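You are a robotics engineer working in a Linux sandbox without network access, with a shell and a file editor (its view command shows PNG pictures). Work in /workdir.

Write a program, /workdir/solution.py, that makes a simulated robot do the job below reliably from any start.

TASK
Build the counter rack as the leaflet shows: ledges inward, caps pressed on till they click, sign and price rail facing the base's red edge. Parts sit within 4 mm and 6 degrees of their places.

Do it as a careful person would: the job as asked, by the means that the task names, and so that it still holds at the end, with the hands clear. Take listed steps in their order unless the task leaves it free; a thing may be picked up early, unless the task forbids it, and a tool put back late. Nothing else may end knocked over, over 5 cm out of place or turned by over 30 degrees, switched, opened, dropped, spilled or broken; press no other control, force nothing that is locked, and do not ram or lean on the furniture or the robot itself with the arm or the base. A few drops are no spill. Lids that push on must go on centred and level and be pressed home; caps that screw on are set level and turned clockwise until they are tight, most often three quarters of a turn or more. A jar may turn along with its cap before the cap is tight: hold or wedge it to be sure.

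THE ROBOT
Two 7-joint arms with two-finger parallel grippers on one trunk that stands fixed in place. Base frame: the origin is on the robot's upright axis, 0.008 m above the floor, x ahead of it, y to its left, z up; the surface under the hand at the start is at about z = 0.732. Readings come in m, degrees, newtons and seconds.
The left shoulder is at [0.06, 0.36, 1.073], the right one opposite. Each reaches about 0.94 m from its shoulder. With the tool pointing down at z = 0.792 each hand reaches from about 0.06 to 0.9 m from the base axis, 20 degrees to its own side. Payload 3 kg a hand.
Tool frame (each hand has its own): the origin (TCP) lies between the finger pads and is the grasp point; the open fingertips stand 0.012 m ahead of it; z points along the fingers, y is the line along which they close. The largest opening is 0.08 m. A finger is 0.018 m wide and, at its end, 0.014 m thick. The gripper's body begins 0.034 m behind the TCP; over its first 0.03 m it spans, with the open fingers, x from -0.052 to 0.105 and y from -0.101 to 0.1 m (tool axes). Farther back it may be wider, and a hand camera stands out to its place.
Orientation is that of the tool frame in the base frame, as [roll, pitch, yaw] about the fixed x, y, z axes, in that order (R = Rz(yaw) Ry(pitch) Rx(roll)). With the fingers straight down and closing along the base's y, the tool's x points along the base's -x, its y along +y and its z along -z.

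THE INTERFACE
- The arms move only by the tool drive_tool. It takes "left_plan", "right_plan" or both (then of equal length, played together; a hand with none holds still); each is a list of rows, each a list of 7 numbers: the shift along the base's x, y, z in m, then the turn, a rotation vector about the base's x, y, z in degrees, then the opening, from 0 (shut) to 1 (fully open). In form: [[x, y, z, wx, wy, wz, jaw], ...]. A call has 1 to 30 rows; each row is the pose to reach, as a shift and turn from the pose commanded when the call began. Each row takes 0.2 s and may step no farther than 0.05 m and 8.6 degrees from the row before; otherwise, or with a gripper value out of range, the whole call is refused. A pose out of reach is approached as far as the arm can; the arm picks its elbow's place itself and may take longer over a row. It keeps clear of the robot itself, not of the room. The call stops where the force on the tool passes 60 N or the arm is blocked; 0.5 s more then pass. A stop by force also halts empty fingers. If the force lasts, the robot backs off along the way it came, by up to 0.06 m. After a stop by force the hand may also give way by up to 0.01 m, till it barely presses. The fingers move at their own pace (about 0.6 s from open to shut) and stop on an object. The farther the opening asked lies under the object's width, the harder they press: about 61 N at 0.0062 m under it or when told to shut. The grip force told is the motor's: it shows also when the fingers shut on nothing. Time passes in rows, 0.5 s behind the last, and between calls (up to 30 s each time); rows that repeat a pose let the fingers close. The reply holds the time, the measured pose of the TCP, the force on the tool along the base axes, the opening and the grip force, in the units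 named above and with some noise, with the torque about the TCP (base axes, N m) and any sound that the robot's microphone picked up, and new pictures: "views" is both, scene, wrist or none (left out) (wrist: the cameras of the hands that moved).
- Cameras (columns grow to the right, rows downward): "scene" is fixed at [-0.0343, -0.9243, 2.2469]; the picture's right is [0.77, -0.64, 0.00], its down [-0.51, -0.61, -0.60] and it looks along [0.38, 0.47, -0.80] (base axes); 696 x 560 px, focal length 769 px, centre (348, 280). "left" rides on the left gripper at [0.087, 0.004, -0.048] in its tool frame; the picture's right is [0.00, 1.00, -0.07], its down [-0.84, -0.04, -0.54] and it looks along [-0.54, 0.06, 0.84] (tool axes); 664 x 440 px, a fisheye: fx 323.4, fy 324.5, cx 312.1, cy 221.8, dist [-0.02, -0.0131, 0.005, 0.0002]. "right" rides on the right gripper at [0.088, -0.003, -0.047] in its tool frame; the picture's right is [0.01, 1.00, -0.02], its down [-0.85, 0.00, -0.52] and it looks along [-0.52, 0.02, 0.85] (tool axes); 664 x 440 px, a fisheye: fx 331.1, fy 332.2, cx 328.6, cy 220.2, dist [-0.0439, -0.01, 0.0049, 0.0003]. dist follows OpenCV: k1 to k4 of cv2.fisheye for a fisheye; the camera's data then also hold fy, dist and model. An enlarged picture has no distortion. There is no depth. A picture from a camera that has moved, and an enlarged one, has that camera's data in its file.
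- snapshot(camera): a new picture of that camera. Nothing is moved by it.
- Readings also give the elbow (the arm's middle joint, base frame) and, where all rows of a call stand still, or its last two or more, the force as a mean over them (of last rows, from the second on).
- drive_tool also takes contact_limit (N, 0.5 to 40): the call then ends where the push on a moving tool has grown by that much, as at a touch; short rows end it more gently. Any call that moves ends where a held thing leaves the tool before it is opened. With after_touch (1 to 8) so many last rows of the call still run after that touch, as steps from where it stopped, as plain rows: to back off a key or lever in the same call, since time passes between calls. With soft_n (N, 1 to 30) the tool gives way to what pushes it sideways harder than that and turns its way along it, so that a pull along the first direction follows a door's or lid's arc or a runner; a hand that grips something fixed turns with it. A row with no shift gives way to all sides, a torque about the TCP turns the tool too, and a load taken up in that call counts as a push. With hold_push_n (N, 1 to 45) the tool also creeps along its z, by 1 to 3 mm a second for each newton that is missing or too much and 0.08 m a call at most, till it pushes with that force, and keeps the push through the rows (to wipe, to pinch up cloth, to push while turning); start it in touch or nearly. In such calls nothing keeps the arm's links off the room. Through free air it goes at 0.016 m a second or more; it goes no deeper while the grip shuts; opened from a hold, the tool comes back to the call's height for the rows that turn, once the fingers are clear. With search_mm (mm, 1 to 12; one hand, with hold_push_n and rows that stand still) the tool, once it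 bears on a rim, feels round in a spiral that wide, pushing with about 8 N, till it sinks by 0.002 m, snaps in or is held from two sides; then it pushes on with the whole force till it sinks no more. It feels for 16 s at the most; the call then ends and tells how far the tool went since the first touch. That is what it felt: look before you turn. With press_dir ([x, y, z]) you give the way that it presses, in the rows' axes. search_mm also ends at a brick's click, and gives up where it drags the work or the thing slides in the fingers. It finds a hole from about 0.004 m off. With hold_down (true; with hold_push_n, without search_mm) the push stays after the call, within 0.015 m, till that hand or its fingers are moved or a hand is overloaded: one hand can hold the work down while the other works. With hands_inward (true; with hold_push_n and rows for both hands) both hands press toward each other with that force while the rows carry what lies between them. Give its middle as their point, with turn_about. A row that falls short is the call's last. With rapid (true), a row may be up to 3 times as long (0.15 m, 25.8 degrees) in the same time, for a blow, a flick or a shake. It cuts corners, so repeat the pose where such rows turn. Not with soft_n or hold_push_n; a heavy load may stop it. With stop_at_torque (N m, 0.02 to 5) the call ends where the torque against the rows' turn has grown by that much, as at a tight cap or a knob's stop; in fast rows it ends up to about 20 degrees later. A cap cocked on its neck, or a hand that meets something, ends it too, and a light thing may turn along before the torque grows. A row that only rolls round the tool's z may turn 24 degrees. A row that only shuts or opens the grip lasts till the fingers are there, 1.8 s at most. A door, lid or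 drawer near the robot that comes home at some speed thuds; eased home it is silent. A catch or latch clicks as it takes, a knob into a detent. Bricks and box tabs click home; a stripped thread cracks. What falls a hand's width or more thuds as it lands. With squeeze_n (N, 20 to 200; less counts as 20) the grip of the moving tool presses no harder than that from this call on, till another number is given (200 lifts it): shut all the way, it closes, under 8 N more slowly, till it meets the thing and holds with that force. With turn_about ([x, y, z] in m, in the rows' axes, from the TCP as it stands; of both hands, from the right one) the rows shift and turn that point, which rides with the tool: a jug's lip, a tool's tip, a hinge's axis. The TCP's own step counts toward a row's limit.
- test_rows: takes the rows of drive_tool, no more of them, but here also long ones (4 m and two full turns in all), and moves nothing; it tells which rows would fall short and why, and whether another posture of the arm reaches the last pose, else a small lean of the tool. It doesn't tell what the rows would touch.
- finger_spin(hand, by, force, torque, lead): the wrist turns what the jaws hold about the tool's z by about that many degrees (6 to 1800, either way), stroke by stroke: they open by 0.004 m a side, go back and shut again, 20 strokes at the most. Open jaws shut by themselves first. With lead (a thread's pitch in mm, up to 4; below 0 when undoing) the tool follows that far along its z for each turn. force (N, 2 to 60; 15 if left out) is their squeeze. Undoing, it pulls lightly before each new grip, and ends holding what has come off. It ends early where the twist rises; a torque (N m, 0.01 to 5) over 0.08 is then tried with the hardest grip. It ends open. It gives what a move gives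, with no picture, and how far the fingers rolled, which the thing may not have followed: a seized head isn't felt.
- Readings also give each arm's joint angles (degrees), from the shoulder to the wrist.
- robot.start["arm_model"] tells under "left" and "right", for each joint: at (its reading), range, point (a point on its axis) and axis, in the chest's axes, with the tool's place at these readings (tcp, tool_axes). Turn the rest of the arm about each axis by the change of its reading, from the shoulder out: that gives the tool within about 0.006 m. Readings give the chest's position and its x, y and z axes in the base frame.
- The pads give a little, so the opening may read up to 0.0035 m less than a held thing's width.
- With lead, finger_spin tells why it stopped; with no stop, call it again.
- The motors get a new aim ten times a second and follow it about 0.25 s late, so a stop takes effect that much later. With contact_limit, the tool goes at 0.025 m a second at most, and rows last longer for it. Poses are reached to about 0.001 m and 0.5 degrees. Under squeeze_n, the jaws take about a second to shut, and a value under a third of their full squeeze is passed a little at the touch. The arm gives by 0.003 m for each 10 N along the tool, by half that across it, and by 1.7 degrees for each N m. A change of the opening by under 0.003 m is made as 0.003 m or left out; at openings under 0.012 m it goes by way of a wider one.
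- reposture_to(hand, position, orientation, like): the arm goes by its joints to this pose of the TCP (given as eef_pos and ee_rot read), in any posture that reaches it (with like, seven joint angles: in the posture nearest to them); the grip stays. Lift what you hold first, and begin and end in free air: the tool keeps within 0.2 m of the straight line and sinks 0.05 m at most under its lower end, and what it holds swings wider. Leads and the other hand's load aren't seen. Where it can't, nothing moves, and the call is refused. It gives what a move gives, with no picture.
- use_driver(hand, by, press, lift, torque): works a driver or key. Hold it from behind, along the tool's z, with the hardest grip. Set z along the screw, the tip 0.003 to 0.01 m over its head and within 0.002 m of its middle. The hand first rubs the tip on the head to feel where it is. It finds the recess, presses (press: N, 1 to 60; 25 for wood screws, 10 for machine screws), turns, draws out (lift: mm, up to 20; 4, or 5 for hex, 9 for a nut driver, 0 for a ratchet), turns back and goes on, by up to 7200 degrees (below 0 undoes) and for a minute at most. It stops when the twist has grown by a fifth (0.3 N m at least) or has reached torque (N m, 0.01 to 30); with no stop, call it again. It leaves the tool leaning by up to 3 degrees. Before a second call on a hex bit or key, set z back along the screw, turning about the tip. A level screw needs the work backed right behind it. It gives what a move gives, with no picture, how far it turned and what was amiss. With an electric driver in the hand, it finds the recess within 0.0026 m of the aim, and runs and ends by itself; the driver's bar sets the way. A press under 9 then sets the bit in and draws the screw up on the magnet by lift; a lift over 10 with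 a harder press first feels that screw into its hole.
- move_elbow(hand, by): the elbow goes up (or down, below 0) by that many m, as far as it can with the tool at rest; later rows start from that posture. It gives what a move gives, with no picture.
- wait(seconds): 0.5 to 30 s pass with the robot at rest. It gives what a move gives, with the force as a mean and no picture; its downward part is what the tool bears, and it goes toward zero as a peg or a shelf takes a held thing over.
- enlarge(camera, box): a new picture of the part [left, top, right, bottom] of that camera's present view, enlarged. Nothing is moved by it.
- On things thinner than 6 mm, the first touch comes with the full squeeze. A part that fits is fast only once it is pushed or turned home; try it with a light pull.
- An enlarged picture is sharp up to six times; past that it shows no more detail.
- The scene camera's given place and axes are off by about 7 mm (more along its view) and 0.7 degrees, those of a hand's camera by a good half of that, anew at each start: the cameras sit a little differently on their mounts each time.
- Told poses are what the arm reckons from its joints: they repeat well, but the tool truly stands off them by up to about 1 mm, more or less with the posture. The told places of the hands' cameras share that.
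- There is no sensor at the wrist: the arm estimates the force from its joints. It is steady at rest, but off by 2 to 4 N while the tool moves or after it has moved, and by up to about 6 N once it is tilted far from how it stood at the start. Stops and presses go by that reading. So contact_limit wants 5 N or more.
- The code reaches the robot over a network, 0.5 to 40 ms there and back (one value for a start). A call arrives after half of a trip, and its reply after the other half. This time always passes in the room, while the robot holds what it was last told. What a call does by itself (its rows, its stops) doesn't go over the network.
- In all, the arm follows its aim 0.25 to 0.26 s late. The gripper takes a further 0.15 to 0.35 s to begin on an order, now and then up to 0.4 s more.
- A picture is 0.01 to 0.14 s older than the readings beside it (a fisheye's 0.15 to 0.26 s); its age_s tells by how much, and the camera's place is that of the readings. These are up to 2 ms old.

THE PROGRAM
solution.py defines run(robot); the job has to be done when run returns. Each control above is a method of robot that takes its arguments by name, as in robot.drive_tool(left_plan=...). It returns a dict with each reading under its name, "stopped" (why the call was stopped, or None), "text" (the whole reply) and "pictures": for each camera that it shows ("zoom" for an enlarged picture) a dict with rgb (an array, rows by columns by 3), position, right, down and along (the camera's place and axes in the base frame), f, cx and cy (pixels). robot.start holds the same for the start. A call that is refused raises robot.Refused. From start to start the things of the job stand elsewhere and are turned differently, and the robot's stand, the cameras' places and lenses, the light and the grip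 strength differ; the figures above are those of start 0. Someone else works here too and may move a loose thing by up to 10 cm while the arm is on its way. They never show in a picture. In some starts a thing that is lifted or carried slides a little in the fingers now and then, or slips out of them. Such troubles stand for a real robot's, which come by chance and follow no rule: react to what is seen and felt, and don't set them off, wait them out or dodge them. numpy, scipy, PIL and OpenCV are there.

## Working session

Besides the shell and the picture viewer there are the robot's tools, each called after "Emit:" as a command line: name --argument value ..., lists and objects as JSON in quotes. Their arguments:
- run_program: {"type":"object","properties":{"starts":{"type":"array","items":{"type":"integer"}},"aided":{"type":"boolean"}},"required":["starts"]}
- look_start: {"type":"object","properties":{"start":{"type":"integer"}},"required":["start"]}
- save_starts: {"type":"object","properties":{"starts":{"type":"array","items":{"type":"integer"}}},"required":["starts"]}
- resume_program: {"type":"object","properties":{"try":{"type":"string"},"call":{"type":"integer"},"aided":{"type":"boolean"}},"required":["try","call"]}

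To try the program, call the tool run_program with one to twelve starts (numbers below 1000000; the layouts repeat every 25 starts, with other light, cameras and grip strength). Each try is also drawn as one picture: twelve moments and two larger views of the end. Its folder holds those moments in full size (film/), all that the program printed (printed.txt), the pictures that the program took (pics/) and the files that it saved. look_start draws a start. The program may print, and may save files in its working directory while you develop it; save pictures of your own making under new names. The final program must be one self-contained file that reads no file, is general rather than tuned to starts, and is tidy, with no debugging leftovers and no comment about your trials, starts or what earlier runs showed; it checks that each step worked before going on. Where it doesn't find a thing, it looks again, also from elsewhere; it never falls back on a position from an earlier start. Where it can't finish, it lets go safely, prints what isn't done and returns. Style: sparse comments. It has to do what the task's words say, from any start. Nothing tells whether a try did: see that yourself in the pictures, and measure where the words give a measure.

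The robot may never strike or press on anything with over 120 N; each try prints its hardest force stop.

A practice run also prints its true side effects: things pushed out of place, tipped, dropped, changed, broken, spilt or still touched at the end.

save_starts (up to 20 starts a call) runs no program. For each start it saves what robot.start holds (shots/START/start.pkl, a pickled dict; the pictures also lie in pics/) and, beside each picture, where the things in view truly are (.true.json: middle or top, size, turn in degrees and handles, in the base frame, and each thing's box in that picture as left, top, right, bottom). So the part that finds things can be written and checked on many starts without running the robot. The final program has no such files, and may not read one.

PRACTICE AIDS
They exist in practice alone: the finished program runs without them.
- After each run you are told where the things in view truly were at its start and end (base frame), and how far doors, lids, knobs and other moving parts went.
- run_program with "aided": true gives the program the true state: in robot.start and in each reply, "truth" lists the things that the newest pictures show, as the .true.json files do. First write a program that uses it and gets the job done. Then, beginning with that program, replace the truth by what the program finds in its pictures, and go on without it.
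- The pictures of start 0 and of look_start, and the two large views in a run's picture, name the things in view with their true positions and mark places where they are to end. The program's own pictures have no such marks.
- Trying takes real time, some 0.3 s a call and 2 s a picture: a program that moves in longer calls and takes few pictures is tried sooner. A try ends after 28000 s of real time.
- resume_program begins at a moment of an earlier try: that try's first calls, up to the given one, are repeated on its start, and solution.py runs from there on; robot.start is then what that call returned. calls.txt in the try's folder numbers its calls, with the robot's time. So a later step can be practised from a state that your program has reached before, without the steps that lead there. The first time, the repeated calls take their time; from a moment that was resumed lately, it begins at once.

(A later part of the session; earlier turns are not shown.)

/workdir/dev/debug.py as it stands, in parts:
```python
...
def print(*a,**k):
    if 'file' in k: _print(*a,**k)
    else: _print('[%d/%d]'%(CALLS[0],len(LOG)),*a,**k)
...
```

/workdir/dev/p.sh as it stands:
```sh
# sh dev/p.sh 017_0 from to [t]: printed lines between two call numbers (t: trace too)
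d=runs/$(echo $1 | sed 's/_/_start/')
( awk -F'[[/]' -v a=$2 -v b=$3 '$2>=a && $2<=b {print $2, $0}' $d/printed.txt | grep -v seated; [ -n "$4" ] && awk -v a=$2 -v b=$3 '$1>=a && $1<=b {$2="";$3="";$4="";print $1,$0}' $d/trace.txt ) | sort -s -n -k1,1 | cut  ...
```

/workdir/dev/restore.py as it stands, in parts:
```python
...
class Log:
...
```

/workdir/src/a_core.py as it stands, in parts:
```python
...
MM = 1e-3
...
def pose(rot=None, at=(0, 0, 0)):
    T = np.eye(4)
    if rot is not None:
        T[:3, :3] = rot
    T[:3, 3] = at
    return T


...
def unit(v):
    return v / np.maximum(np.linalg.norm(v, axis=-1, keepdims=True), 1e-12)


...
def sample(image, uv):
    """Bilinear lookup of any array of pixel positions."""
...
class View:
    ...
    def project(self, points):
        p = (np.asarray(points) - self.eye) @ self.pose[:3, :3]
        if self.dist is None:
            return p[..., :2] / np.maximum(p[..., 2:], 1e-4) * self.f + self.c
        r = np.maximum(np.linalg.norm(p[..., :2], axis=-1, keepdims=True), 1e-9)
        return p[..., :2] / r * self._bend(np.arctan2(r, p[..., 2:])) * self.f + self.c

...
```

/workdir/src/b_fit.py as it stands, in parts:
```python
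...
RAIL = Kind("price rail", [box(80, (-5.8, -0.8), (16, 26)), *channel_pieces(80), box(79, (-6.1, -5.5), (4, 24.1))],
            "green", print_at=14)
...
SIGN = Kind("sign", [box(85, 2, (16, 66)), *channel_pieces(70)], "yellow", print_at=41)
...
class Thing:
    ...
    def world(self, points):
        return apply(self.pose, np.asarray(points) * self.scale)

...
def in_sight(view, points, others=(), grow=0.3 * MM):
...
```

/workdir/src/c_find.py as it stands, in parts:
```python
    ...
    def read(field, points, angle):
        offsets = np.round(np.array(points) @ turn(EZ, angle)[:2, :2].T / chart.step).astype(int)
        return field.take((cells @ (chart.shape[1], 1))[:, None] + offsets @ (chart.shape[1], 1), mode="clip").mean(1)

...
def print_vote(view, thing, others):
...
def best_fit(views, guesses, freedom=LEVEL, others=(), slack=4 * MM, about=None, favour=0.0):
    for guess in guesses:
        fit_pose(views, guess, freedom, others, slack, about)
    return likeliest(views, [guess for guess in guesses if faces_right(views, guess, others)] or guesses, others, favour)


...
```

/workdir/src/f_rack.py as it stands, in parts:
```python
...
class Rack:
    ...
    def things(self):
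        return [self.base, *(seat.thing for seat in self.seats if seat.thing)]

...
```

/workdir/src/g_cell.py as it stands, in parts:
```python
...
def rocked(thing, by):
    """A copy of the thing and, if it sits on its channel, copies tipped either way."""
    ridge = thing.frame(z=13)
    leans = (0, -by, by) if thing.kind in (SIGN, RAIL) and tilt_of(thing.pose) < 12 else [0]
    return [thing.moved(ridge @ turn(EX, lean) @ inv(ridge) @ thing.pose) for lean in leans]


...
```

View /workdir/runs/065_start368/film.png

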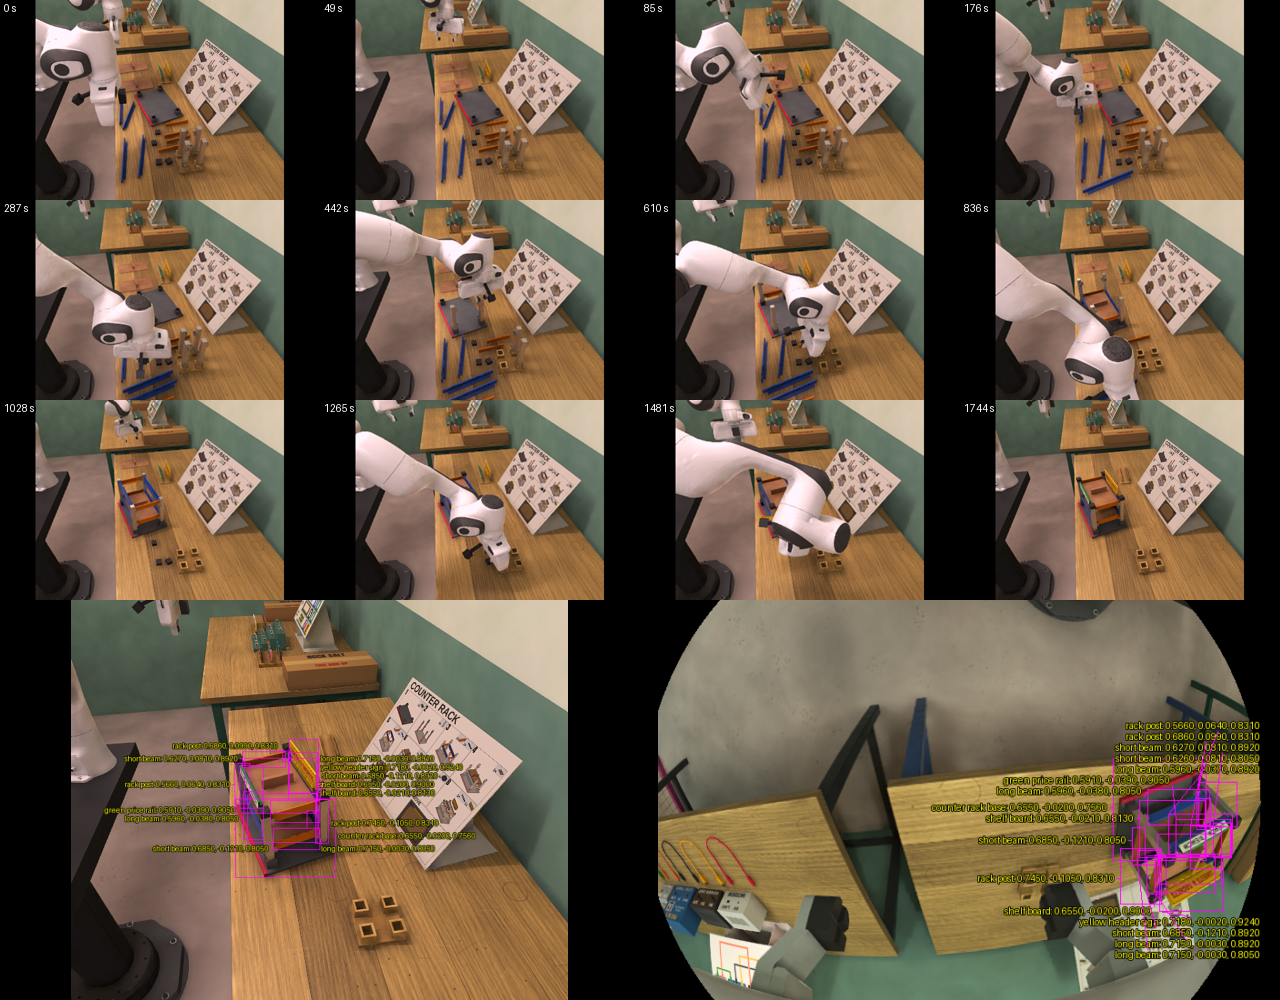

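```bash
cd /workdir && sh dev/p.sh 065_371 930 1100 t | cut -c1-170 | grep -v "True tilt 0\.[0-9]$" | head -60
```

```text
930    left [0.7819, 0.1654, 0.9532] [-0.9, 1.8, -1.8] 0.0029
931    left [0.704, 0.0359, 1.0474] [-0.3, 1.4, -0.8] 0.0029
932    left [0.6943, 0.0186, 1.0067] [0.1, 1.0, -0.8] 0.0029
933    right [0.3802, -0.3831, 1.1424] [-0.8, -0.6, -1.6] 0.0299
934    right [0.3802, -0.3832, 1.1429] [-2.1, 0.3, -2.1] 0.0299 right hand out of reach, approached as far as the arm can: row 1
935    right [0.3797, -0.2163, 1.1853] [-0.8, -1.3, -1.3] 0.0299
936    right [0.3796, -0.2163, 1.1852] [-0.9, -1.3, -1.3] 0.0801
937    right [0.3796, -0.2164, 1.1852] [-0.9, -1.4, -1.2] 0.0801
[939/179]    track 0.72 0.68 [ 0.46 -0.86] 0.1 0.18
[939/179]    grip 0.75 [0.95 0.53] [-0.5  -0.26  0.04] [ 0.11  0.45 -0.06]
940    left [0.6955, 0.0182, 1.007] [0.6, 1.0, -0.4] 0.0029
941    left [0.6946, 0.0189, 1.0079] [0.7, 0.9, -1.0] 0.0029
[942/179]    leg 0 [-0.05 -0.02  0.56] [ 0.18 -0.32  0.23] [ 0.3  1.2 -1.6]
942    left [0.6961, 0.019, 0.9819] [0.3, 1.2, -1.6] 0.0029
943    left [0.6962, 0.0189, 0.9816] [0.2, 1.2, -1.6] 0.0029
[945/181]    track 0.78 0.66 [-0.05  0.03] 0.1 0.18
[945/181]    grip 0.78 [0.95 0.59] [0.26 0.11 0.39] [-0.1  -0.56  0.04]
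946    left [0.6961, 0.0182, 0.9818] [0.0, 1.3, -1.6] 0.0029
[947/181]    leg 1 [-0.07 -0.29  0.45] [ 0.18 -0.09  0.13] [-0.9  0.2  0.4]
947    left [0.6969, 0.0184, 0.9632] [-0.9, 0.2, 0.4] 0.0029
948    left [0.6969, 0.0184, 0.9631] [-1.0, 0.4, -0.1] 0.0129
949    left [0.6947, 0.0183, 1.0074] [0.0, 2.1, -0.1] 0.0129
950    left [0.6948, 0.0183, 1.0073] [0.2, 2.3, -0.2] 0.0129
[952/183]    costs [[0.8]]
[952/183] take price rail left [0.82 0.29 0.77] 0 [ 0.   -4.15 29.06] [ 0.    0.14 -0.99]
953    left [0.7044, 0.0364, 1.0477] [-0.5, 1.0, -1.2] 0.0129
954    left [0.7579, 0.1509, 0.9568] [0.6, 1.9, -1.3] 0.0129
955    left [0.8115, 0.2657, 0.8659] [-0.8, 1.5, -0.6] 0.0129
956    left [0.8133, 0.2859, 0.826] [0.3, 1.2, -1.3] 0.0129
957    left [0.8132, 0.2858, 0.8261] [0.3, 1.1, -1.3] 0.0129
[958/184]    confirm price rail 0.95 [0.83 0.11] 0.42
959    left [0.8141, 0.2862, 0.8105] [0.2, 1.8, -0.5] 0.0179
960    left [0.8143, 0.2859, 0.7857] [-0.2, 0.2, -0.8] 0.0179
[961/184]    width 3.7 4.8
961    left [0.8144, 0.2857, 0.7861] [-0.2, 0.0, -0.6] 0.0037
[962/184] mount price rail left
962    left [0.8143, 0.2857, 0.8211] [-0.4, 0.5, -1.1] 0.0037
963    left [0.8118, 0.2657, 1.0508] [-0.1, 1.3, -1.8] 0.0037
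964    left [0.7259, 0.1392, 1.03] [0.4, 1.7, -1.2] 0.0037
965    left [0.6392, 0.0129, 1.0093] [-0.8, 2.4, -0.6] 0.0037
966    left [0.5689, 0.0131, 0.9696] [0.1, 1.2, -1.8] 0.0037
967    left [0.5692, 0.0132, 0.9698] [0.0, 1.1, -1.7] 0.0037
[969/186]    track 0.83 0.67 [-0.99  0.43] 0.19 0.16
[969/186]    grip 0.92 [0.96 0.87] [-0.14  0.33  1.46] [ 0.07 -0.02  0.03]
970    left [0.5692, 0.0134, 0.9709] [-0.1, 0.9, -1.8] 0.0037
[971/186]    leg 0 [-0.37 -0.09  0.09] [-0.07  0.12  0.03] [ 0.3  1.  -1.6]
971    left [0.5675, 0.0139, 0.945] [0.3, 1.0, -1.6] 0.0037
972    left [0.5675, 0.0139, 0.9453] [0.1, 1.0, -1.4] 0.0037
[974/188]    track 0.71 0.73 [0.11 0.13] 0.12 0.15
[974/188]    grip 0.85 [0.88 0.8 ] [-0.19  0.    0.14] [ 0.11  0.07 -0.03]
975    left [0.5674, 0.0139, 0.9452] [0.1, 0.9, -1.4] 0.0037
[976/188]    leg 1 [ 0.34  0.3  -0.06] [-0.08  0.09  0.09] [-0.5  1.4 -0.8]
976    left [0.5667, 0.0135, 0.926] [-0.5, 1.4, -0.8] 0.0037
977    left [0.5667, 0.0136, 0.9261] [-0.5, 1.5, -0.5] 0.0128
978    left [0.5692, 0.0137, 0.9706] [-0.4, 1.5, -1.4] 0.0128
979    left [0.5693, 0.0136, 0.9705] [-0.5, 1.4, -1.5] 0.0128
982    right [0.3798, -0.3832, 1.143] [-0.7, 1.5, -2.8] 0.0801
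983    right [0.38, -0.3828, 1.143] [-0.7, 1.8, -3.0] 0.0801 right hand out of reach, approached as far as the arm can: row 1
984    right [0.3806, -0.5489, 1.1011] [-0.9, -0.1, -1.8] 0.0801
985    right [0.3804, -0.5491, 1.101] [-1.0, -0.2, -1.6] 0.0801 right hand out of reach, approached as far as the arm can: row 1
```

```bash
cd /workdir && cat src/f_rack.py; grep -n "def faces_right" -A32 src/*.py
```

```text
# ---------------------------------------------------------------- the rack

SIDES = ("right", "rear", "left", "front")


class Seat:
    """A part's place in the rack. The way in is given as (outward, upward) in mm, and ends where it is let go."""

    def __init__(self, name, kind, place, steps):
        self.name, self.kind, self.place, self.steps = name, kind, place, steps
        self.thing, self.tilt = None, 0.0

    def way(self, symmetry):
        return [self.place() @ shift(0, -out * MM, up * MM) @ symmetry for out, up in self.steps]

    def nearest(self, thing):
        return min((self.place() @ symmetry for symmetry in self.kind.symmetries), key=lambda T: apart(T, thing.pose)[1])

    def holds(self, thing):
        place = thing.moved(self.nearest(thing))
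        return np.linalg.norm(thing.centre - place.centre) < 3.5 * MM and apart(thing.pose, place.pose)[1] < 6


class Rack:
    """The leaflet's steps, each a list of seats that are filled from one kind of part."""

    def __init__(self, base):
        self.base, fill = base, functools.partial
        way = [(0, 60), (0, 36), (0, 0)]
        self.posts = [Seat(f"post {k + 1}", POST, fill(base.frame, 70 * i, 115 * j, 12, 90 * k), way)
                      for k, (i, j) in enumerate(CORNERS)]
        self.steps = [self.posts]
        # Between the short sides' posts the hand gets only just deep enough to start a beam in its pockets.
        shy = np.interp(base.scale, (0.97, 1.02), (8, 11))
        for tier, height in zip(("lower", "upper"), TIERS):
            beams = []
            for k, side in enumerate(SIDES):
                kind, out, drop = (LONG, -32, 0) if k % 2 else (SHORT, 35, shy)
                way = [(out, 150), (out, 23), (0, 23), (0, drop)] if tier == "lower" else [(0, 65), (0, 42), (0, 0)]
                beams.append(Seat(f"{tier} {side} beam", kind, fill(self.beam_place, k, height), way))
            way = [(0, up) for up in ((150, 130, 108, 18, 0) if tier == "lower" else (60, 39, 0))]
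            self.steps += [beams[0::2], beams[1::2], [Seat(f"{tier} board", BOARD, fill(self.board_place, height), way)]]
        way = [(0, 45), (0, 19), (0, 0)]
        self.carriers, (self.top_board,) = self.steps[-2:]
        self.steps += [[Seat(f"cap {k + 1}", CAP, fill(self.place_on, post, 166), [(0, 45), (0, 14), (0, 0)])
                        for k, post in enumerate(self.posts)],
                       [Seat("sign", SIGN, fill(self.place_on, beams[1], 11.6, 180), way)],
                       [Seat("price rail", RAIL, fill(self.place_on, beams[3], 11.6), way)]]
        self.seats = sum(self.steps, [])
        self.sign = self.seats[-2]

    @staticmethod
    def place_on(seat, height, yaw=0):
        return seat.thing.frame(z=height, yaw=yaw)

    def beam_place(self, k, height):
        a, b = (self.place_on(self.posts[n % 4], height + 20)[:3, 3] for n in (k, k + 1))
        return upright(*(a + b)[:2] / 2, self.base.frame(z=12 + height)[2, 3], np.degrees(np.arctan2(*(b - a)[1::-1])))

    def board_place(self, height):
        rear, front = (self.beam_place(k, height + 3) for k in (1, 3))
        return upright(*(rear + front)[:3, 3] / 2, yaw_of(rear) + wrap(yaw_of(front) - yaw_of(rear), 180) / 2)

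    @property
    def things(self):
        return [self.base, *(seat.thing for seat in self.seats if seat.thing)]

    @property
    def corners(self):
        return np.concatenate([thing.corners for thing in self.things])

    def open_seats(self):
        """The empty seats of the first step that is not complete."""
        return next(filter(None, ([seat for seat in step if not seat.thing] for step in self.steps)), [])

    def bears_nothing(self, seat):
        """Whether no later step rests on the seat's part."""
        step = next(k for k, step in enumerate(self.steps) if seat in step)
        return seat.kind in (CAP, SIGN) or not any(later.thing for later in sum(self.steps[step + 1:], []))

    def track(self, views, others, slack=3 * MM):
        """Fits the rack as one body; returns how well the views bear it out."""
        frame = self.things[:5]
        motion = fit_together(views, frame, np.array([1, 1, 0, 0, 0, 0.5]) * slack / MM, others, slack, self.base.pose)
        for thing in self.things[5:]:
            thing.pose = motion @ thing.pose
        return support(views, frame, others)

    def register(self, view, others):
        """Corrects the aim of a distant camera by the rack that it shows."""
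        copies = [thing.moved(thing.pose) for thing in self.things]
        others = [other for other in others if other not in self.things] + copies[5:]
        view.pose = inv(fit_together([view], copies[:5], (0, 0, 0, 0.2, 0.2, 0), others, 3 * MM, view.pose)) @ view.pose

    def take_up_play(self, views, others):
        """Fits how the posts lean in their sockets and the top beams in their pockets."""
        for seat in self.posts:
            if seat.thing:
                fit_pose(views, seat.thing, (0, 0, 0, 0.2, 0.2, 0.4), others, 2 * MM, seat.thing.frame(z=15))
        # The board on their ledges tips the beams inward as far as the pockets allow.
        for seat in self.carriers if self.top_board.thing else []:
            seat.thing.pose = seat.place() @ shift(z=5 * MM) @ turn(EX, -3.5) @ shift(z=-5 * MM)
            fit_pose(views, seat.thing, (0.5, 0.5, 0, 0, 0, 0.1), others, 2 * MM)


def finished_rack(base):
    rack = Rack(base)
    for seat in rack.seats:
        seat.thing = Thing(seat.kind, seat.place(), base.scale)
    return rack
src/c_find.py:115:def faces_right(views, thing, others=()):
src/c_find.py-116-    """False if the views show the thing's print, hollow or ledge on the side that should be plain."""
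src/c_find.py-117-    vote = {CAP: hollow_vote, RAIL: print_vote, SIGN: print_vote, LONG: ledge_vote, SHORT: ledge_vote}.get(thing.kind)
src/c_find.py-118-    return not vote or sum(vote(view, thing, [other for other in others if other is not thing]) for view in views) >= 0
src/c_find.py-119-
src/c_find.py-120-
src/c_find.py-121-def best_views(views, thing, others=(), count=5):
src/c_find.py-122-    """The views that show most of the thing."""
src/c_find.py-123-    points = thing.world(thing.kind.skin[::len(thing.kind.skin) // 40])
src/c_find.py-124-    others = [other for other in others if other is not thing]
src/c_find.py-125-    worth = [in_sight(v, points, others).mean() ** 2 * v.f[0] / np.linalg.norm(v.eye - thing.centre) for v in views]
src/c_find.py-126-    return [views[k] for k in np.argsort(worth)[::-1][:count] if worth[k] > 0]
src/c_find.py-127-
src/c_find.py-128-
src/c_find.py-129-def overlap(a, b):
src/c_find.py-130-    if np.linalg.norm(a.centre - b.centre) > a.radius + b.radius:
src/c_find.py-131-        return False
src/c_find.py-132-    return (b.kind.gaps(b.local(a.world(a.kind.skin))) < 1.5 * MM).mean() > 0.25
src/c_find.py-133-
src/c_find.py-134-
src/c_find.py-135-def likeliest(views, guesses, others, favour=0.0):
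src/c_find.py-136-    """The support of the guess with most evidence for it, and that guess; the first one may be favoured by a share."""
src/c_find.py-137-    if not guesses:
src/c_find.py-138-        return 0.0, None
src/c_find.py-139-    total, count = np.transpose([edges_found(views, [guess], others) for guess in guesses])
src/c_find.py-140-    evidence = total - 0.55 * count
src/c_find.py-141-    evidence[0] += favour * abs(evidence[0])
src/c_find.py-142-    k = np.argmax(evidence)
src/c_find.py-143-    return total[k] / (count[k] + 0.5), guesses[k]
src/c_find.py-144-
src/c_find.py-145-
src/c_find.py-146-def best_fit(views, guesses, freedom=LEVEL, others=(), slack=4 * MM, about=None, favour=0.0):
src/c_find.py-147-    for guess in guesses:
```

```bash
cd /workdir && tail -42 runs/065_start371/printed.txt | cut -c1-170; for d in runs/06[25]_*; do echo $d; grep "seated price rail" $d/printed.txt | cut -c1-130; done
```

```text
[947/181]    leg 1 [-0.07 -0.29  0.45] [ 0.18 -0.09  0.13] [-0.9  0.2  0.4]
[952/183]    seated sign 0.87 [-0.31  1.02 -0.03] [ 4.68 -0.05 -0.05] True tilt 8.2
[952/183]    costs [[0.8]]
[952/183] take price rail left [0.82 0.29 0.77] 0 [ 0.   -4.15 29.06] [ 0.    0.14 -0.99]
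[958/184]    confirm price rail 0.95 [0.83 0.11] 0.42
[961/184]    width 3.7 4.8
[962/184] mount price rail left
[969/186]    track 0.83 0.67 [-0.99  0.43] 0.19 0.16
[969/186]    grip 0.92 [0.96 0.87] [-0.14  0.33  1.46] [ 0.07 -0.02  0.03]
[971/186]    leg 0 [-0.37 -0.09  0.09] [-0.07  0.12  0.03] [ 0.3  1.  -1.6]
[974/188]    track 0.71 0.73 [0.11 0.13] 0.12 0.15
[974/188]    grip 0.85 [0.88 0.8 ] [-0.19  0.    0.14] [ 0.11  0.07 -0.03]
[976/188]    leg 1 [ 0.34  0.3  -0.06] [-0.08  0.09  0.09] [-0.5  1.4 -0.8]
[981/190]    seated price rail 0.9 [ 0.14  0.32 -0.6 ] [-0.56  0.09  0.17] True tilt 4.1
[999/194]    rack 0.83 [0.17 0.31] 0.1
[999/194]    seated price rail 0.95 [ 0.43 -0.08  0.22] [ 0.06 -0.   -0.12] False tilt 3.4
[999/194] Setback: the price rail does not sit right
[1011/198]    hunt price rail 0.95 0.24 [0.57 0.01 0.91] 3 low 155.3
[1021/201]    hunt price rail 0.96 0.39 [0.57 0.01 0.91] 4 low 155.5
[1034/205]    rack 0.88 [0.01 0.2 ] 0.02
[1034/205]    seated price rail 0.93 [ 0.31 -0.16  0.34] [-0.07  0.01 -0.12] True tilt 3.6
[1034/205]    seated sign 0.96 [-0.46  0.52  0.52] [4.75 0.13 0.09] True tilt 8.2
[1034/205]    seated upper board 0.94 [-0.21 -0.51 -0.02] [ 0.    0.01 -0.06] True tilt 0.0
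[1034/205]    seated upper left beam 0.89 [-0.51 -0.13  0.31] [-3.32 -0.04  0.1 ] True tilt 3.3
[1034/205]    seated upper right beam 0.89 [-0.03 -0.32  0.08] [-3.04 -0.02  0.08] True tilt 3.0
[1034/205]    seated post 4 0.91 [-0.54 -0.13 -0.6 ] [-0.14  0.59 -0.2 ] True tilt 0.6
[1034/205] straighten left [ 0.    0.   60.88]
[1057/209]    rack 0.86 [ 0.19 -0.33] 0.01
[1057/209]    seated price rail 0.95 [ 0.29 -0.1   0.23] [ 0.07  0.   -0.12] False tilt 3.4
[1057/209] Setback: the price rail does not sit right
[1069/213]    hunt price rail 0.94 0.25 [0.57 0.01 0.91] 3 low 155.3
[1078/216]    hunt price rail 0.96 0.40 [0.57 0.01 0.91] 4 low 155.3
[1090/220]    rack 0.85 [-0.23  0.27] 0.01
[1090/220]    seated price rail 0.9 [ 0.32 -0.05  0.04] [-0.11  0.   -0.1 ] True tilt 3.6
[1090/220]    seated sign 0.91 [-0.22  0.37 -0.11] [0.39 0.1  0.12] True tilt 3.9
[1090/220]    seated upper board 0.93 [-0.23 -0.48 -0.17] [ 0.04  0.02 -0.09] True tilt 0.0
[1090/220]    seated upper left beam 0.87 [-0.33 -0.09  0.25] [-3.2  -0.05  0.11] True tilt 3.2
[1090/220]    seated upper right beam 0.93 [ 0.11 -0.37  0.05] [-3.07 -0.04  0.05] True tilt 3.1
[1090/220]    seated post 4 0.87 [-0.71 -0.   -0.63] [-0.09  0.65 -0.38] True tilt 0.7
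[1094/220] The rack is built.
                                                                                                                                                                          
real 1596 cpu 174 mem 445
runs/062_start357
[1025/204]    seated price rail 0.94 [-0.9   0.27  0.09] [-0.08  0.08  0.12] True tilt 3.6
[1044/208]    seated price rail 0.84 [-0.57 -0.    0.25] [-0.16  0.1  -0.  ] True tilt 3.7
[1077/212]    seated price rail 0.93 [-0.59 -0.07  0.48] [-0.26  0.04  0.04] True tilt 3.8
runs/062_start364
[1086/210]    seated price rail 0.92 [-0.    0.12  0.04] [ 0.26 -0.05  0.04] True tilt 3.2
[1103/214]    seated price rail 0.93 [-0.17  0.05 -0.03] [ 0.16 -0.13 -0.12] True tilt 3.3
[1123/218]    seated price rail 0.94 [0.13 0.11 0.27] [ 0.63 -0.1  -0.11] True tilt 2.9
runs/062_start365
[954/196]    seated price rail 0.9 [-0.22  0.22 -0.05] [ 0.09 -0.04  0.01] True tilt 3.4
[973/200]    seated price rail 0.95 [-0.13  0.14  0.59] [ 1.15  0.06 -0.  ] True tilt 2.3
[995/204]    seated price rail 0.95 [-0.19 -0.04  0.6 ] [ 0.95 -0.04 -0.03] True tilt 2.5
[1015/208]    seated price rail 0.96 [0.03 0.15 0.62] [ 1.17  0.03 -0.03] True tilt 2.3
runs/062_start366
[1116/230]    seated price rail 0.91 [-0.12  0.54  0.17] [ 0.65 -0.07  0.05] True tilt 2.9
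[1135/234]    seated price rail 0.91 [-0.09  0.1   0.23] [-0.43 -0.02  0.01] True tilt 3.9
runs/062_start367
[967/199]    seated price rail 0.92 [ 0.43  0.28 -0.09] [ 0.25 -0.12  0.14] True tilt 3.3
[984/203]    seated price rail 0.92 [ 0.27 -0.12  0.39] [-0.1  -0.06 -0.06] True tilt 3.6
[1005/207]    seated price rail 0.91 [0.66 0.06 0.11] [-0.06 -0.07 -0.07] True tilt 3.6
runs/065_start368
[1125/225]    seated price rail 0.91 [-0.21  0.83 -0.55] [ 0.68 -0.05  0.35] True tilt 2.8
[1144/229]    seated price rail 0.94 [ 0.45 -0.44  0.53] [-0.18  0.   -0.01] True tilt 3.7
[1178/233]    seated price rail 0.9 [ 0.57 -0.04  0.17] [0.16 0.06 0.07] True tilt 3.3
runs/065_start369
[1023/210]    seated price rail 0.88 [-0.32  0.37 -0.71] [ 0.25 -0.01  0.08] True tilt 3.3
[1041/214]    seated price rail 0.91 [ 0.12 -0.33  0.36] [ 0.51 -0.01 -0.02] True tilt 3.0
[1062/218]    seated price rail 0.87 [ 0.39 -0.17  0.09] [ 0.83 -0.07  0.01] True tilt 2.7
runs/065_start370
[1035/203]    seated price rail 0.8 [-0.71  0.13 -0.26] [-1.36  0.09  0.14] True tilt 4.9
[1053/207]    seated price rail 0.9 [ 0.19 -0.17  0.25] [-0.46 -0.01 -0.11] True tilt 4.0
[1086/211]    seated price rail 0.92 [ 0.66 -0.23  0.54] [ 0.14  0.11 -0.14] True tilt 3.4
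runs/065_start371
[981/190]    seated price rail 0.9 [ 0.14  0.32 -0.6 ] [-0.56  0.09  0.17] True tilt 4.1
[999/194]    seated price rail 0.95 [ 0.43 -0.08  0.22] [ 0.06 -0.   -0.12] False tilt 3.4
[1034/205]    seated price rail 0.93 [ 0.31 -0.16  0.34] [-0.07  0.01 -0.12] True tilt 3.6
[1057/209]    seated price rail 0.95 [ 0.29 -0.1   0.23] [ 0.07  0.   -0.12] False tilt 3.4
[1090/220]    seated price rail 0.9 [ 0.32 -0.05  0.04] [-0.11  0.   -0.1 ] True tilt 3.6
runs/065_start372
[1163/225]    seated price rail 0.9 [-0.13  0.33 -0.35] [-0.18 -0.08  0.15] True tilt 3.7
[1182/229]    seated price rail 0.93 [ 0.58 -0.33  0.17] [ 0.21 -0.02  0.03] True tilt 3.3
[1201/233]    seated price rail 0.93 [ 0.71 -0.22  0.22] [-0.02  0.01 -0.04] True tilt 3.5
runs/065_start373
[979/202]    seated price rail 0.92 [0.28 0.38 0.02] [ 0.12  0.01 -0.02] True tilt 3.4
[996/206]    seated price rail 0.81 [ 0.43 -0.03  0.43] [-0.52 -0.1  -0.08] True tilt 4.0
[1016/210]    seated price rail 0.82 [ 0.64 -0.23  0.51] [-1.05 -0.21 -0.05] True tilt 4.6
runs/065_start374
[945/193]    seated price rail 0.92 [0.63 0.42 0.  ] [0.12 0.05 0.21] True tilt 3.4
[964/197]    seated price rail 0.95 [0.23 0.27 0.56] [-0.04  0.02  0.08] True tilt 3.5
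[998/201]    seated price rail 0.88 [0.27 0.43 0.57] [0.23 0.04 0.08] True tilt 3.3
```

```bash
cd /workdir && cat dev/lib.py; sed -n 60,118p src/c_find.py
```

```text
import sys,pickle,time,glob
for f in sorted(glob.glob('src/*.py'))+['dev/restore.py']: exec(compile(open(f).read(),f,'exec'))
np.set_printoptions(precision=2,suppress=True,linewidth=170,legacy='1.25')
_m=open('dev/meas.py').read()
exec(_m[_m.index('def overlay'):_m.index('def measure')]+_m[_m.index('def data'):])
class Fake:
    Refused=RuntimeError
    def __init__(s,n=0): s.start=pickle.load(open(f'shots/{n}/start.pkl','rb'))
def job_at(run,i,palette=False):
    L=Log(run);j=restore(Job(Fake()),L,i,palette)
    for a,(p,w) in zip(j.arms,L.L[i]['arms']): a.offsets=np.zeros(7);a.told=a.aim=p;a.width=w
    return j,L
    weights = np.repeat(np.sqrt(half) * (-1, 1), 2) / (2 * np.sqrt(half).sum())
    cells = np.argwhere(ndimage.maximum_filter(member, 3 + int(min(half) / chart.step)) > 0.35)
    cells = cells[(cells % (1 + (min(size) > 0.04)) == 0).all(1)]
    score, best = np.zeros(len(cells)), np.zeros(len(cells))

    def read(field, points, angle):
        offsets = np.round(np.array(points) @ turn(EZ, angle)[:2, :2].T / chart.step).astype(int)
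        return field.take((cells @ (chart.shape[1], 1))[:, None] + offsets @ (chart.shape[1], 1), mode="clip").mean(1)

    for angle in np.arange(0, 180, np.degrees(1.5 * chart.step / max(half))):
        outline = sum(w * read(edges, side, angle) for w, side in zip(weights, sides))
        value = (0.1 + (outline * np.exp(-2j * np.radians(angle))).real) * read(member, core, angle) ** 2
        best[value > score], score = angle, np.maximum(score, value)
    found = []
    while len(found) < count and score.max(initial=0) > 0.03:
        k = np.argmax(score)
        T = upright(*chart.place(cells[k, ::-1]), 0, best[k])
        found.append((score[k], T))
        score[np.all(np.abs((cells - cells[k]) * chart.step @ T[:2, :2]) < half + 6 * MM, axis=1)] = 0
    return found


def print_vote(view, thing, others):
    front, faces = unit(thing.middle - view.eye) @ thing.pose[:3, 1], thing.kind.pieces[0][:, 1]
    y = faces.min() if front > 0 else faces.max()
    line = thing.world([(x, y, thing.kind.print_at * MM) for x in np.linspace(-0.06, 0.06, 80)])
    seen = in_sight(view, line, others)
    if seen.sum() <= 40 or abs(front) < 0.25:
        return 0.0
    shade = np.log(sample(view.rgb, view.project(line[seen]))[:, 1] + 12.0)
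    return front * (2 * ramp(np.percentile(np.abs(shade[2:] - shade[:-2]), 70), 0.04, 0.11) - 1)


def hollow_vote(view, cap, others):
    inward = unit(cap.centre - view.eye) @ cap.pose[:3, 2]
    end = cap.world([np.array([x, y, 16 * (inward < 0)]) * MM for x, y in itertools.product(range(-7, 8), repeat=2)])
    if abs(inward) < 0.3 or not in_sight(view, end, others).all():
        return 0.0
    dark, light = np.percentile(sample(toned(view), view.project(end)).mean(1), (5, 95))
    return inward * (2 * ramp(light / dark, 1.08, 1.26) - 1)


def ledge_vote(view, beam, others):
    """Goes by colour, as the beam's shadow can have the outline of a ledge."""
    strip = [(x * beam.kind.high[0], y * MM, 3.4 * MM) for x in np.linspace(-0.7, 0.7, 30) for y in (6, 9, 12)]
    vote = 0.0
    for sign, guess in ((1, beam), (-1, beam.turned(EZ, 180))):
        points = guess.world(strip)
        seen = in_sight(view, points, [*others, guess])
        if seen.sum() < 25:
            return 0.0
        vote += sign * sample(tint_map(view, beam.kind.tint), view.project(points[seen])).mean() / 255
    return vote * (abs(vote) > 0.25)


def faces_right(views, thing, others=()):
    """False if the views show the thing's print, hollow or ledge on the side that should be plain."""
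    vote = {CAP: hollow_vote, RAIL: print_vote, SIGN: print_vote, LONG: ledge_vote, SHORT: ledge_vote}.get(thing.kind)
    return not vote or sum(vote(view, thing, [other for other in others if other is not thing]) for view in views) >= 0
```

```bash
cd /workdir && export OMP_NUM_THREADS=1 && cat dev/restore.py | head -60; cat > /tmp/t1.py <<'E'
exec(open('dev/lib.py').read())
L=Log('065_371')
print([ (i,list(e.keys())) for i,e in enumerate(L.L)][-3:])
E
python3 /tmp/t1.py
```

```text
import pickle
ALLK=[BASE,POST,LONG,SHORT,BOARD,CAP,RAIL,SIGN,LEAFLET,POST_STAND,POST_CUP,SIGN_STAND]
def kind_of(n,k): return min([K for K in ALLK if K.name==n],key=lambda K:abs(len(K.skin)-k))
class Log:
    def __init__(s,run):
        if 'start' not in run: run=run.replace('_','_start')
        D=pickle.load(open(f'/workdir/runs/{run}/log.pkl','rb'));s.L=D['log'];s.truth=dict(D['truth']);s.start=D.get('start')
        for f in sorted(__import__('glob').glob(f'/workdir/runs/{run}/log?.pkl')): s.L+=pickle.load(open(f,'rb'))['log']
    def view(s,i):
        v=View.__new__(View);v.__dict__=dict(s.L[i]['view'],cache={});v.rgb=cv2.imdecode(v.rgb,1);return v
    def things(s,i): return [Thing(kind_of(n,k),T if np.isscalar(c) else T@turn(EY,10),np.max(c)) for n,T,c,k in s.L[i]['things']]
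def seat_all(T,skip=None):
    R=Rack(next(t for t in T if t.kind is BASE))
    for seat in R.seats:
        try: P=seat.place()
        except AttributeError: break
        c=Thing(seat.kind,P,R.base.scale).centre
        seat.thing=next((t for t in T if t.kind is seat.kind and t is not skip and np.linalg.norm(t.centre-c)<.006),None)
        seat.clicked=bool(seat.thing) and seat.kind is CAP
    return R
def restore(j,L,i,palette=True):
    from scipy.optimize import least_squares
    e=L.L[i];T=L.things(i);j.bench=Bench(*e['bench']);j.scale=T[0].scale
    for a in j.arms:
        a.crank,a.neck,a.sense=.088,.207,-a.side
        V=[x['view'] for x in L.L[22:] if x['view']['hand']==a.hand][:60]
        def res(x):
            D=[inv(v['pose'])@twist(x[6:]@v['screws'])@v['told']@twist(x[:6]) for v in V]
            return np.concatenate([np.append(d[:3,3],rotvec(d[:3,:3])) for d in D]+[x*1e-3])
        x=least_squares(res,np.zeros(13)).x;a.mount,a.offsets=twist(x[:6]),x[6:]
        if e['held'] is not None and e['view']['hand']==a.hand: a.held,a.grip,a.jaw=T[e['held']],e['grip'],0.0
    j.rack=seat_all(T,None if e['held'] is None else T[e['held']]);j.stock=T
    for n,P,Q in e['lost']:
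        t=Thing(kind_of(n,0),P,j.scale);t.lost,t.taken_from=True,Q;T.append(t)
    for t in T:
        if t.kind in (SIGN,RAIL,POST): t.home=min([u.pose for u in L.things(23) if u.kind is t.kind],key=lambda P:apart(P,t.pose)[0])
    j.sited=len(j.rack.things)>1 or apart(j.rack.base.pose,L.things(21)[0].pose)[0]>.03
    if j.sited:
        j.planned=finished_rack(j.rack.base.moved(j.rack.base.pose)).things[:-2];j.reserved=[j.planned[0].world(box(0.11,0.17,0.0))]
    j.palette=Palette([L.view(k) for k in range(20)],L.things(22),j.bench) if palette else True
    return j
[(217, ['view', 'arms', 'call', 'by', 'held', 'grip', 'lost', 'bench', 'things']), (218, ['view', 'arms', 'call', 'by', 'held', 'grip', 'lost', 'bench', 'things']), (219, ['view', 'arms', 'call', 'by', 'held', 'grip', 'lost', 'bench', 'things'])]
```

```bash
cd /workdir && export OMP_NUM_THREADS=1 && cat > /tmp/t1.py <<'E'
exec(open('dev/lib.py').read())
L=Log('065_371')
ims=[]
for ks in ([190,191,192,193],[201,202,203,204],[205,206,207,208],[216,217,218,219]):
    V=[L.view(k) for k in ks];T=L.things(ks[-1])
    rail=next(t for t in T if t.kind is RAIL);others=[t for t in T if t is not rail]
    w,seen=best_fit(V,rocked(rail,4),(2,2,2,1.5,1.5,1.5),others)
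    for k,view in zip(ks,V):
        thing=seen
        front, faces = unit(thing.middle - view.eye) @ thing.pose[:3, 1], thing.kind.pieces[0][:, 1]
        y = faces.min() if front > 0 else faces.max()
        line = thing.world([(x, y, thing.kind.print_at * MM) for x in np.linspace(-0.06, 0.06, 80)])
        s = in_sight(view, line, others)
        shade = np.log(sample(view.rgb, view.project(line))[:, 1] + 12.0)
        print(k,'front %.2f seen %d p70 %.3f vote %.2f'%(front,s.sum(),np.percentile(np.abs(shade[2:] - shade[:-2]), 70),print_vote(view,seen,others)),view.rgb.shape)
        p=view.project(line);im=view.rgb.copy()
        for q in p[::8]: cv2.circle(im,tuple(int(a) for a in q),1,(255,0,0),-1)
        c=p.mean(0).astype(int);r=int(np.ptp(p,axis=0).max()/2+30)
        im=np.pad(im,((r,r),(r,r),(0,0)))[c[1]:c[1]+2*r,c[0]:c[0]+2*r]
        ims.append(cv2.resize(im,(340,340),interpolation=cv2.INTER_AREA))
    print()
cv2.imwrite('pics/m1.png',np.vstack([np.hstack(ims[i:i+4]) for i in range(0,16,4)])[...,::-1])
E
python3 /tmp/t1.py
```

```text
190 front -0.25 seen 80 p70 0.044 vote 0.00 (664, 664, 3)
191 front -0.69 seen 80 p70 0.087 vote -0.23 (664, 664, 3)
192 front -0.72 seen 80 p70 0.101 vote -0.53 (664, 664, 3)
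193 front 0.49 seen 80 p70 0.969 vote 0.49 (664, 664, 3)

201 front -0.43 seen 80 p70 0.065 vote 0.12 (664, 664, 3)
202 front -0.07 seen 80 p70 0.052 vote 0.00 (664, 664, 3)
203 front 0.44 seen 80 p70 0.894 vote 0.44 (664, 664, 3)
204 front 0.09 seen 80 p70 0.275 vote 0.00 (664, 664, 3)

205 front -0.25 seen 80 p70 0.050 vote 0.00 (664, 664, 3)
206 front -0.69 seen 80 p70 0.079 vote -0.08 (664, 664, 3)
207 front -0.73 seen 80 p70 0.111 vote -0.73 (664, 664, 3)
208 front 0.49 seen 80 p70 0.962 vote 0.49 (664, 664, 3)

216 front -0.43 seen 80 p70 0.056 vote 0.24 (664, 664, 3)
217 front -0.07 seen 80 p70 0.043 vote 0.00 (664, 664, 3)
218 front 0.43 seen 80 p70 0.936 vote 0.43 (664, 664, 3)
219 front 0.10 seen 80 p70 0.209 vote 0.00 (664, 664, 3)
```

View /workdir/pics/m1.png

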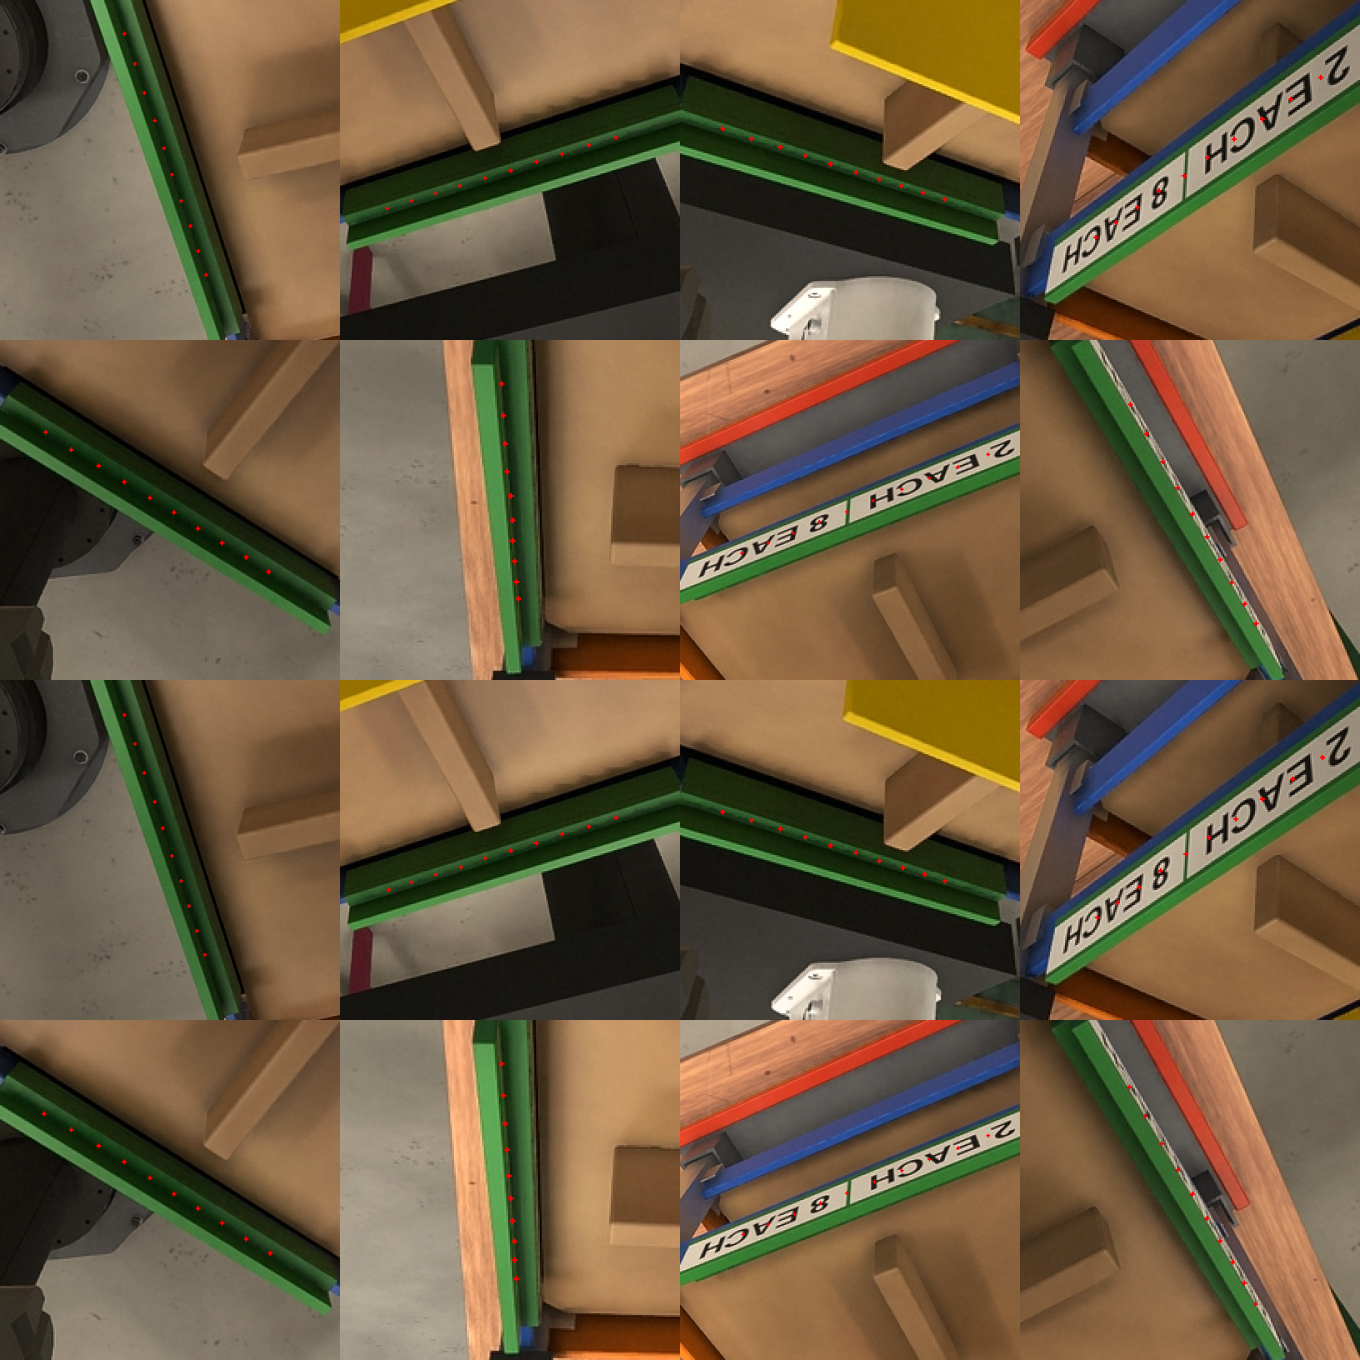

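```bash
cd /workdir && export OMP_NUM_THREADS=1 && cat > /tmp/t2.py <<'E'
exec(open('dev/lib.py').read())
import os
rows=[]
for d in sorted(glob.glob('runs/065_*')+glob.glob('runs/062_*')+glob.glob('runs/059_*')):
    if not os.path.exists(d+'/log.pkl'): continue
    L=Log(d[5:])
    for k in range(22,len(L.L)):
        T=L.things(k)
        view=None
        for thing in T:
            if thing.kind not in (RAIL,SIGN): continue
            view=view or L.view(k)
            others=[t for t in T if t is not thing]
            front, faces = unit(thing.middle - view.eye) @ thing.pose[:3, 1], thing.kind.pieces[0][:, 1]
            y = faces.min() if front > 0 else faces.max()
            line = thing.world([(x, y, thing.kind.print_at * MM) for x in np.linspace(-0.06, 0.06, 80)])
            s = in_sight(view, line, others)
            if s.sum()<=40 or abs(front)<.25: continue
            shade = np.log(sample(view.rgb, view.project(line[s]))[:, 1] + 12.0)
            rows.append((d[5:],k,thing.kind.name,front,np.percentile(np.abs(shade[2:] - shade[:-2]), 70),L.L[k]['by']))
pickle.dump(rows,open('/tmp/rows.pkl','wb'))
for n in ('price rail','sign'):
    for sg in (1,-1):
        c=np.array([r[4] for r in rows if r[2]==n and r[3]*sg>0])
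        print(n,sg,len(c),np.round(np.percentile(c,(0,2,5,10,25,50,75,90,95,98,100)),3).tolist())
for r in rows:
    if r[3]<0 and r[4]>.13: print(r)
E
time python3 /tmp/t2.py
```

```text
price rail 1 277 [0.009, 0.043, 0.113, 0.199, 0.287, 0.522, 0.708, 0.878, 1.024, 1.156, 1.388]
price rail -1 223 [0.01, 0.011, 0.014, 0.018, 0.023, 0.034, 0.048, 0.065, 0.071, 0.093, 0.114]
sign 1 535 [0.008, 0.016, 0.051, 0.126, 0.333, 0.678, 0.84, 0.951, 0.992, 1.038, 1.131]
sign -1 185 [0.005, 0.005, 0.005, 0.006, 0.007, 0.008, 0.014, 0.02, 0.023, 0.038, 0.095]
real	0m15.477s
user	0m14.465s
sys	0m0.383s
```

```bash
cd /workdir && export OMP_NUM_THREADS=1 && sed -e 's/range(22,len(L.L))/range(2,22)/; s/T=L.things(k)/T=L.things(23)/; s/if r\[3\]<0 and r\[4\]>.13/if r[3]<0 and r[4]>.1/' /tmp/t2.py > /tmp/t3.py && python3 /tmp/t3.py; grep -n "print_vote\|faces_right" src/*.py
```

```text
price rail 1 65 [0.117, 0.12, 0.165, 0.208, 0.306, 0.448, 0.558, 0.709, 0.74, 0.784, 0.797]
price rail -1 45 [0.011, 0.016, 0.017, 0.021, 0.025, 0.03, 0.034, 0.04, 0.044, 0.055, 0.064]
sign 1 65 [0.08, 0.085, 0.094, 0.137, 0.356, 0.451, 0.685, 0.809, 0.856, 0.885, 0.915]
sign -1 35 [0.005, 0.006, 0.006, 0.006, 0.007, 0.009, 0.013, 0.018, 0.02, 0.021, 0.021]
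src/c_find.py:82:def print_vote(view, thing, others):
src/c_find.py:115:def faces_right(views, thing, others=()):
src/c_find.py:117:    vote = {CAP: hollow_vote, RAIL: print_vote, SIGN: print_vote, LONG: ledge_vote, SHORT: ledge_vote}.get(thing.kind)
src/c_find.py:149:    return likeliest(views, [guess for guess in guesses if faces_right(views, guess, others)] or guesses, others, favour)
src/c_find.py:170:        worth, thing = likeliest(near, [guess for guess in jogged if faces_right(views, guess, known)], known)
src/c_hunt.py:156:    worth, best = best_of(*[guess for guess in guesses if faces_right(views, guess, known)] or guesses)
src/g_cell.py:272:        D=inv(seat.nearest(seen))@seen.pose;print('   seated',seat.name,round(worth,2),D[:3,3]*1e3,np.degrees(rotvec(D[:3,:3])),faces_right(views, seen, others),"tilt %.1f"%tilt_of(seen.pose))  #D
src/g_cell.py:274:        return worth >= CLEAR and seat.holds(seen) and faces_right(views, seen, others)
```

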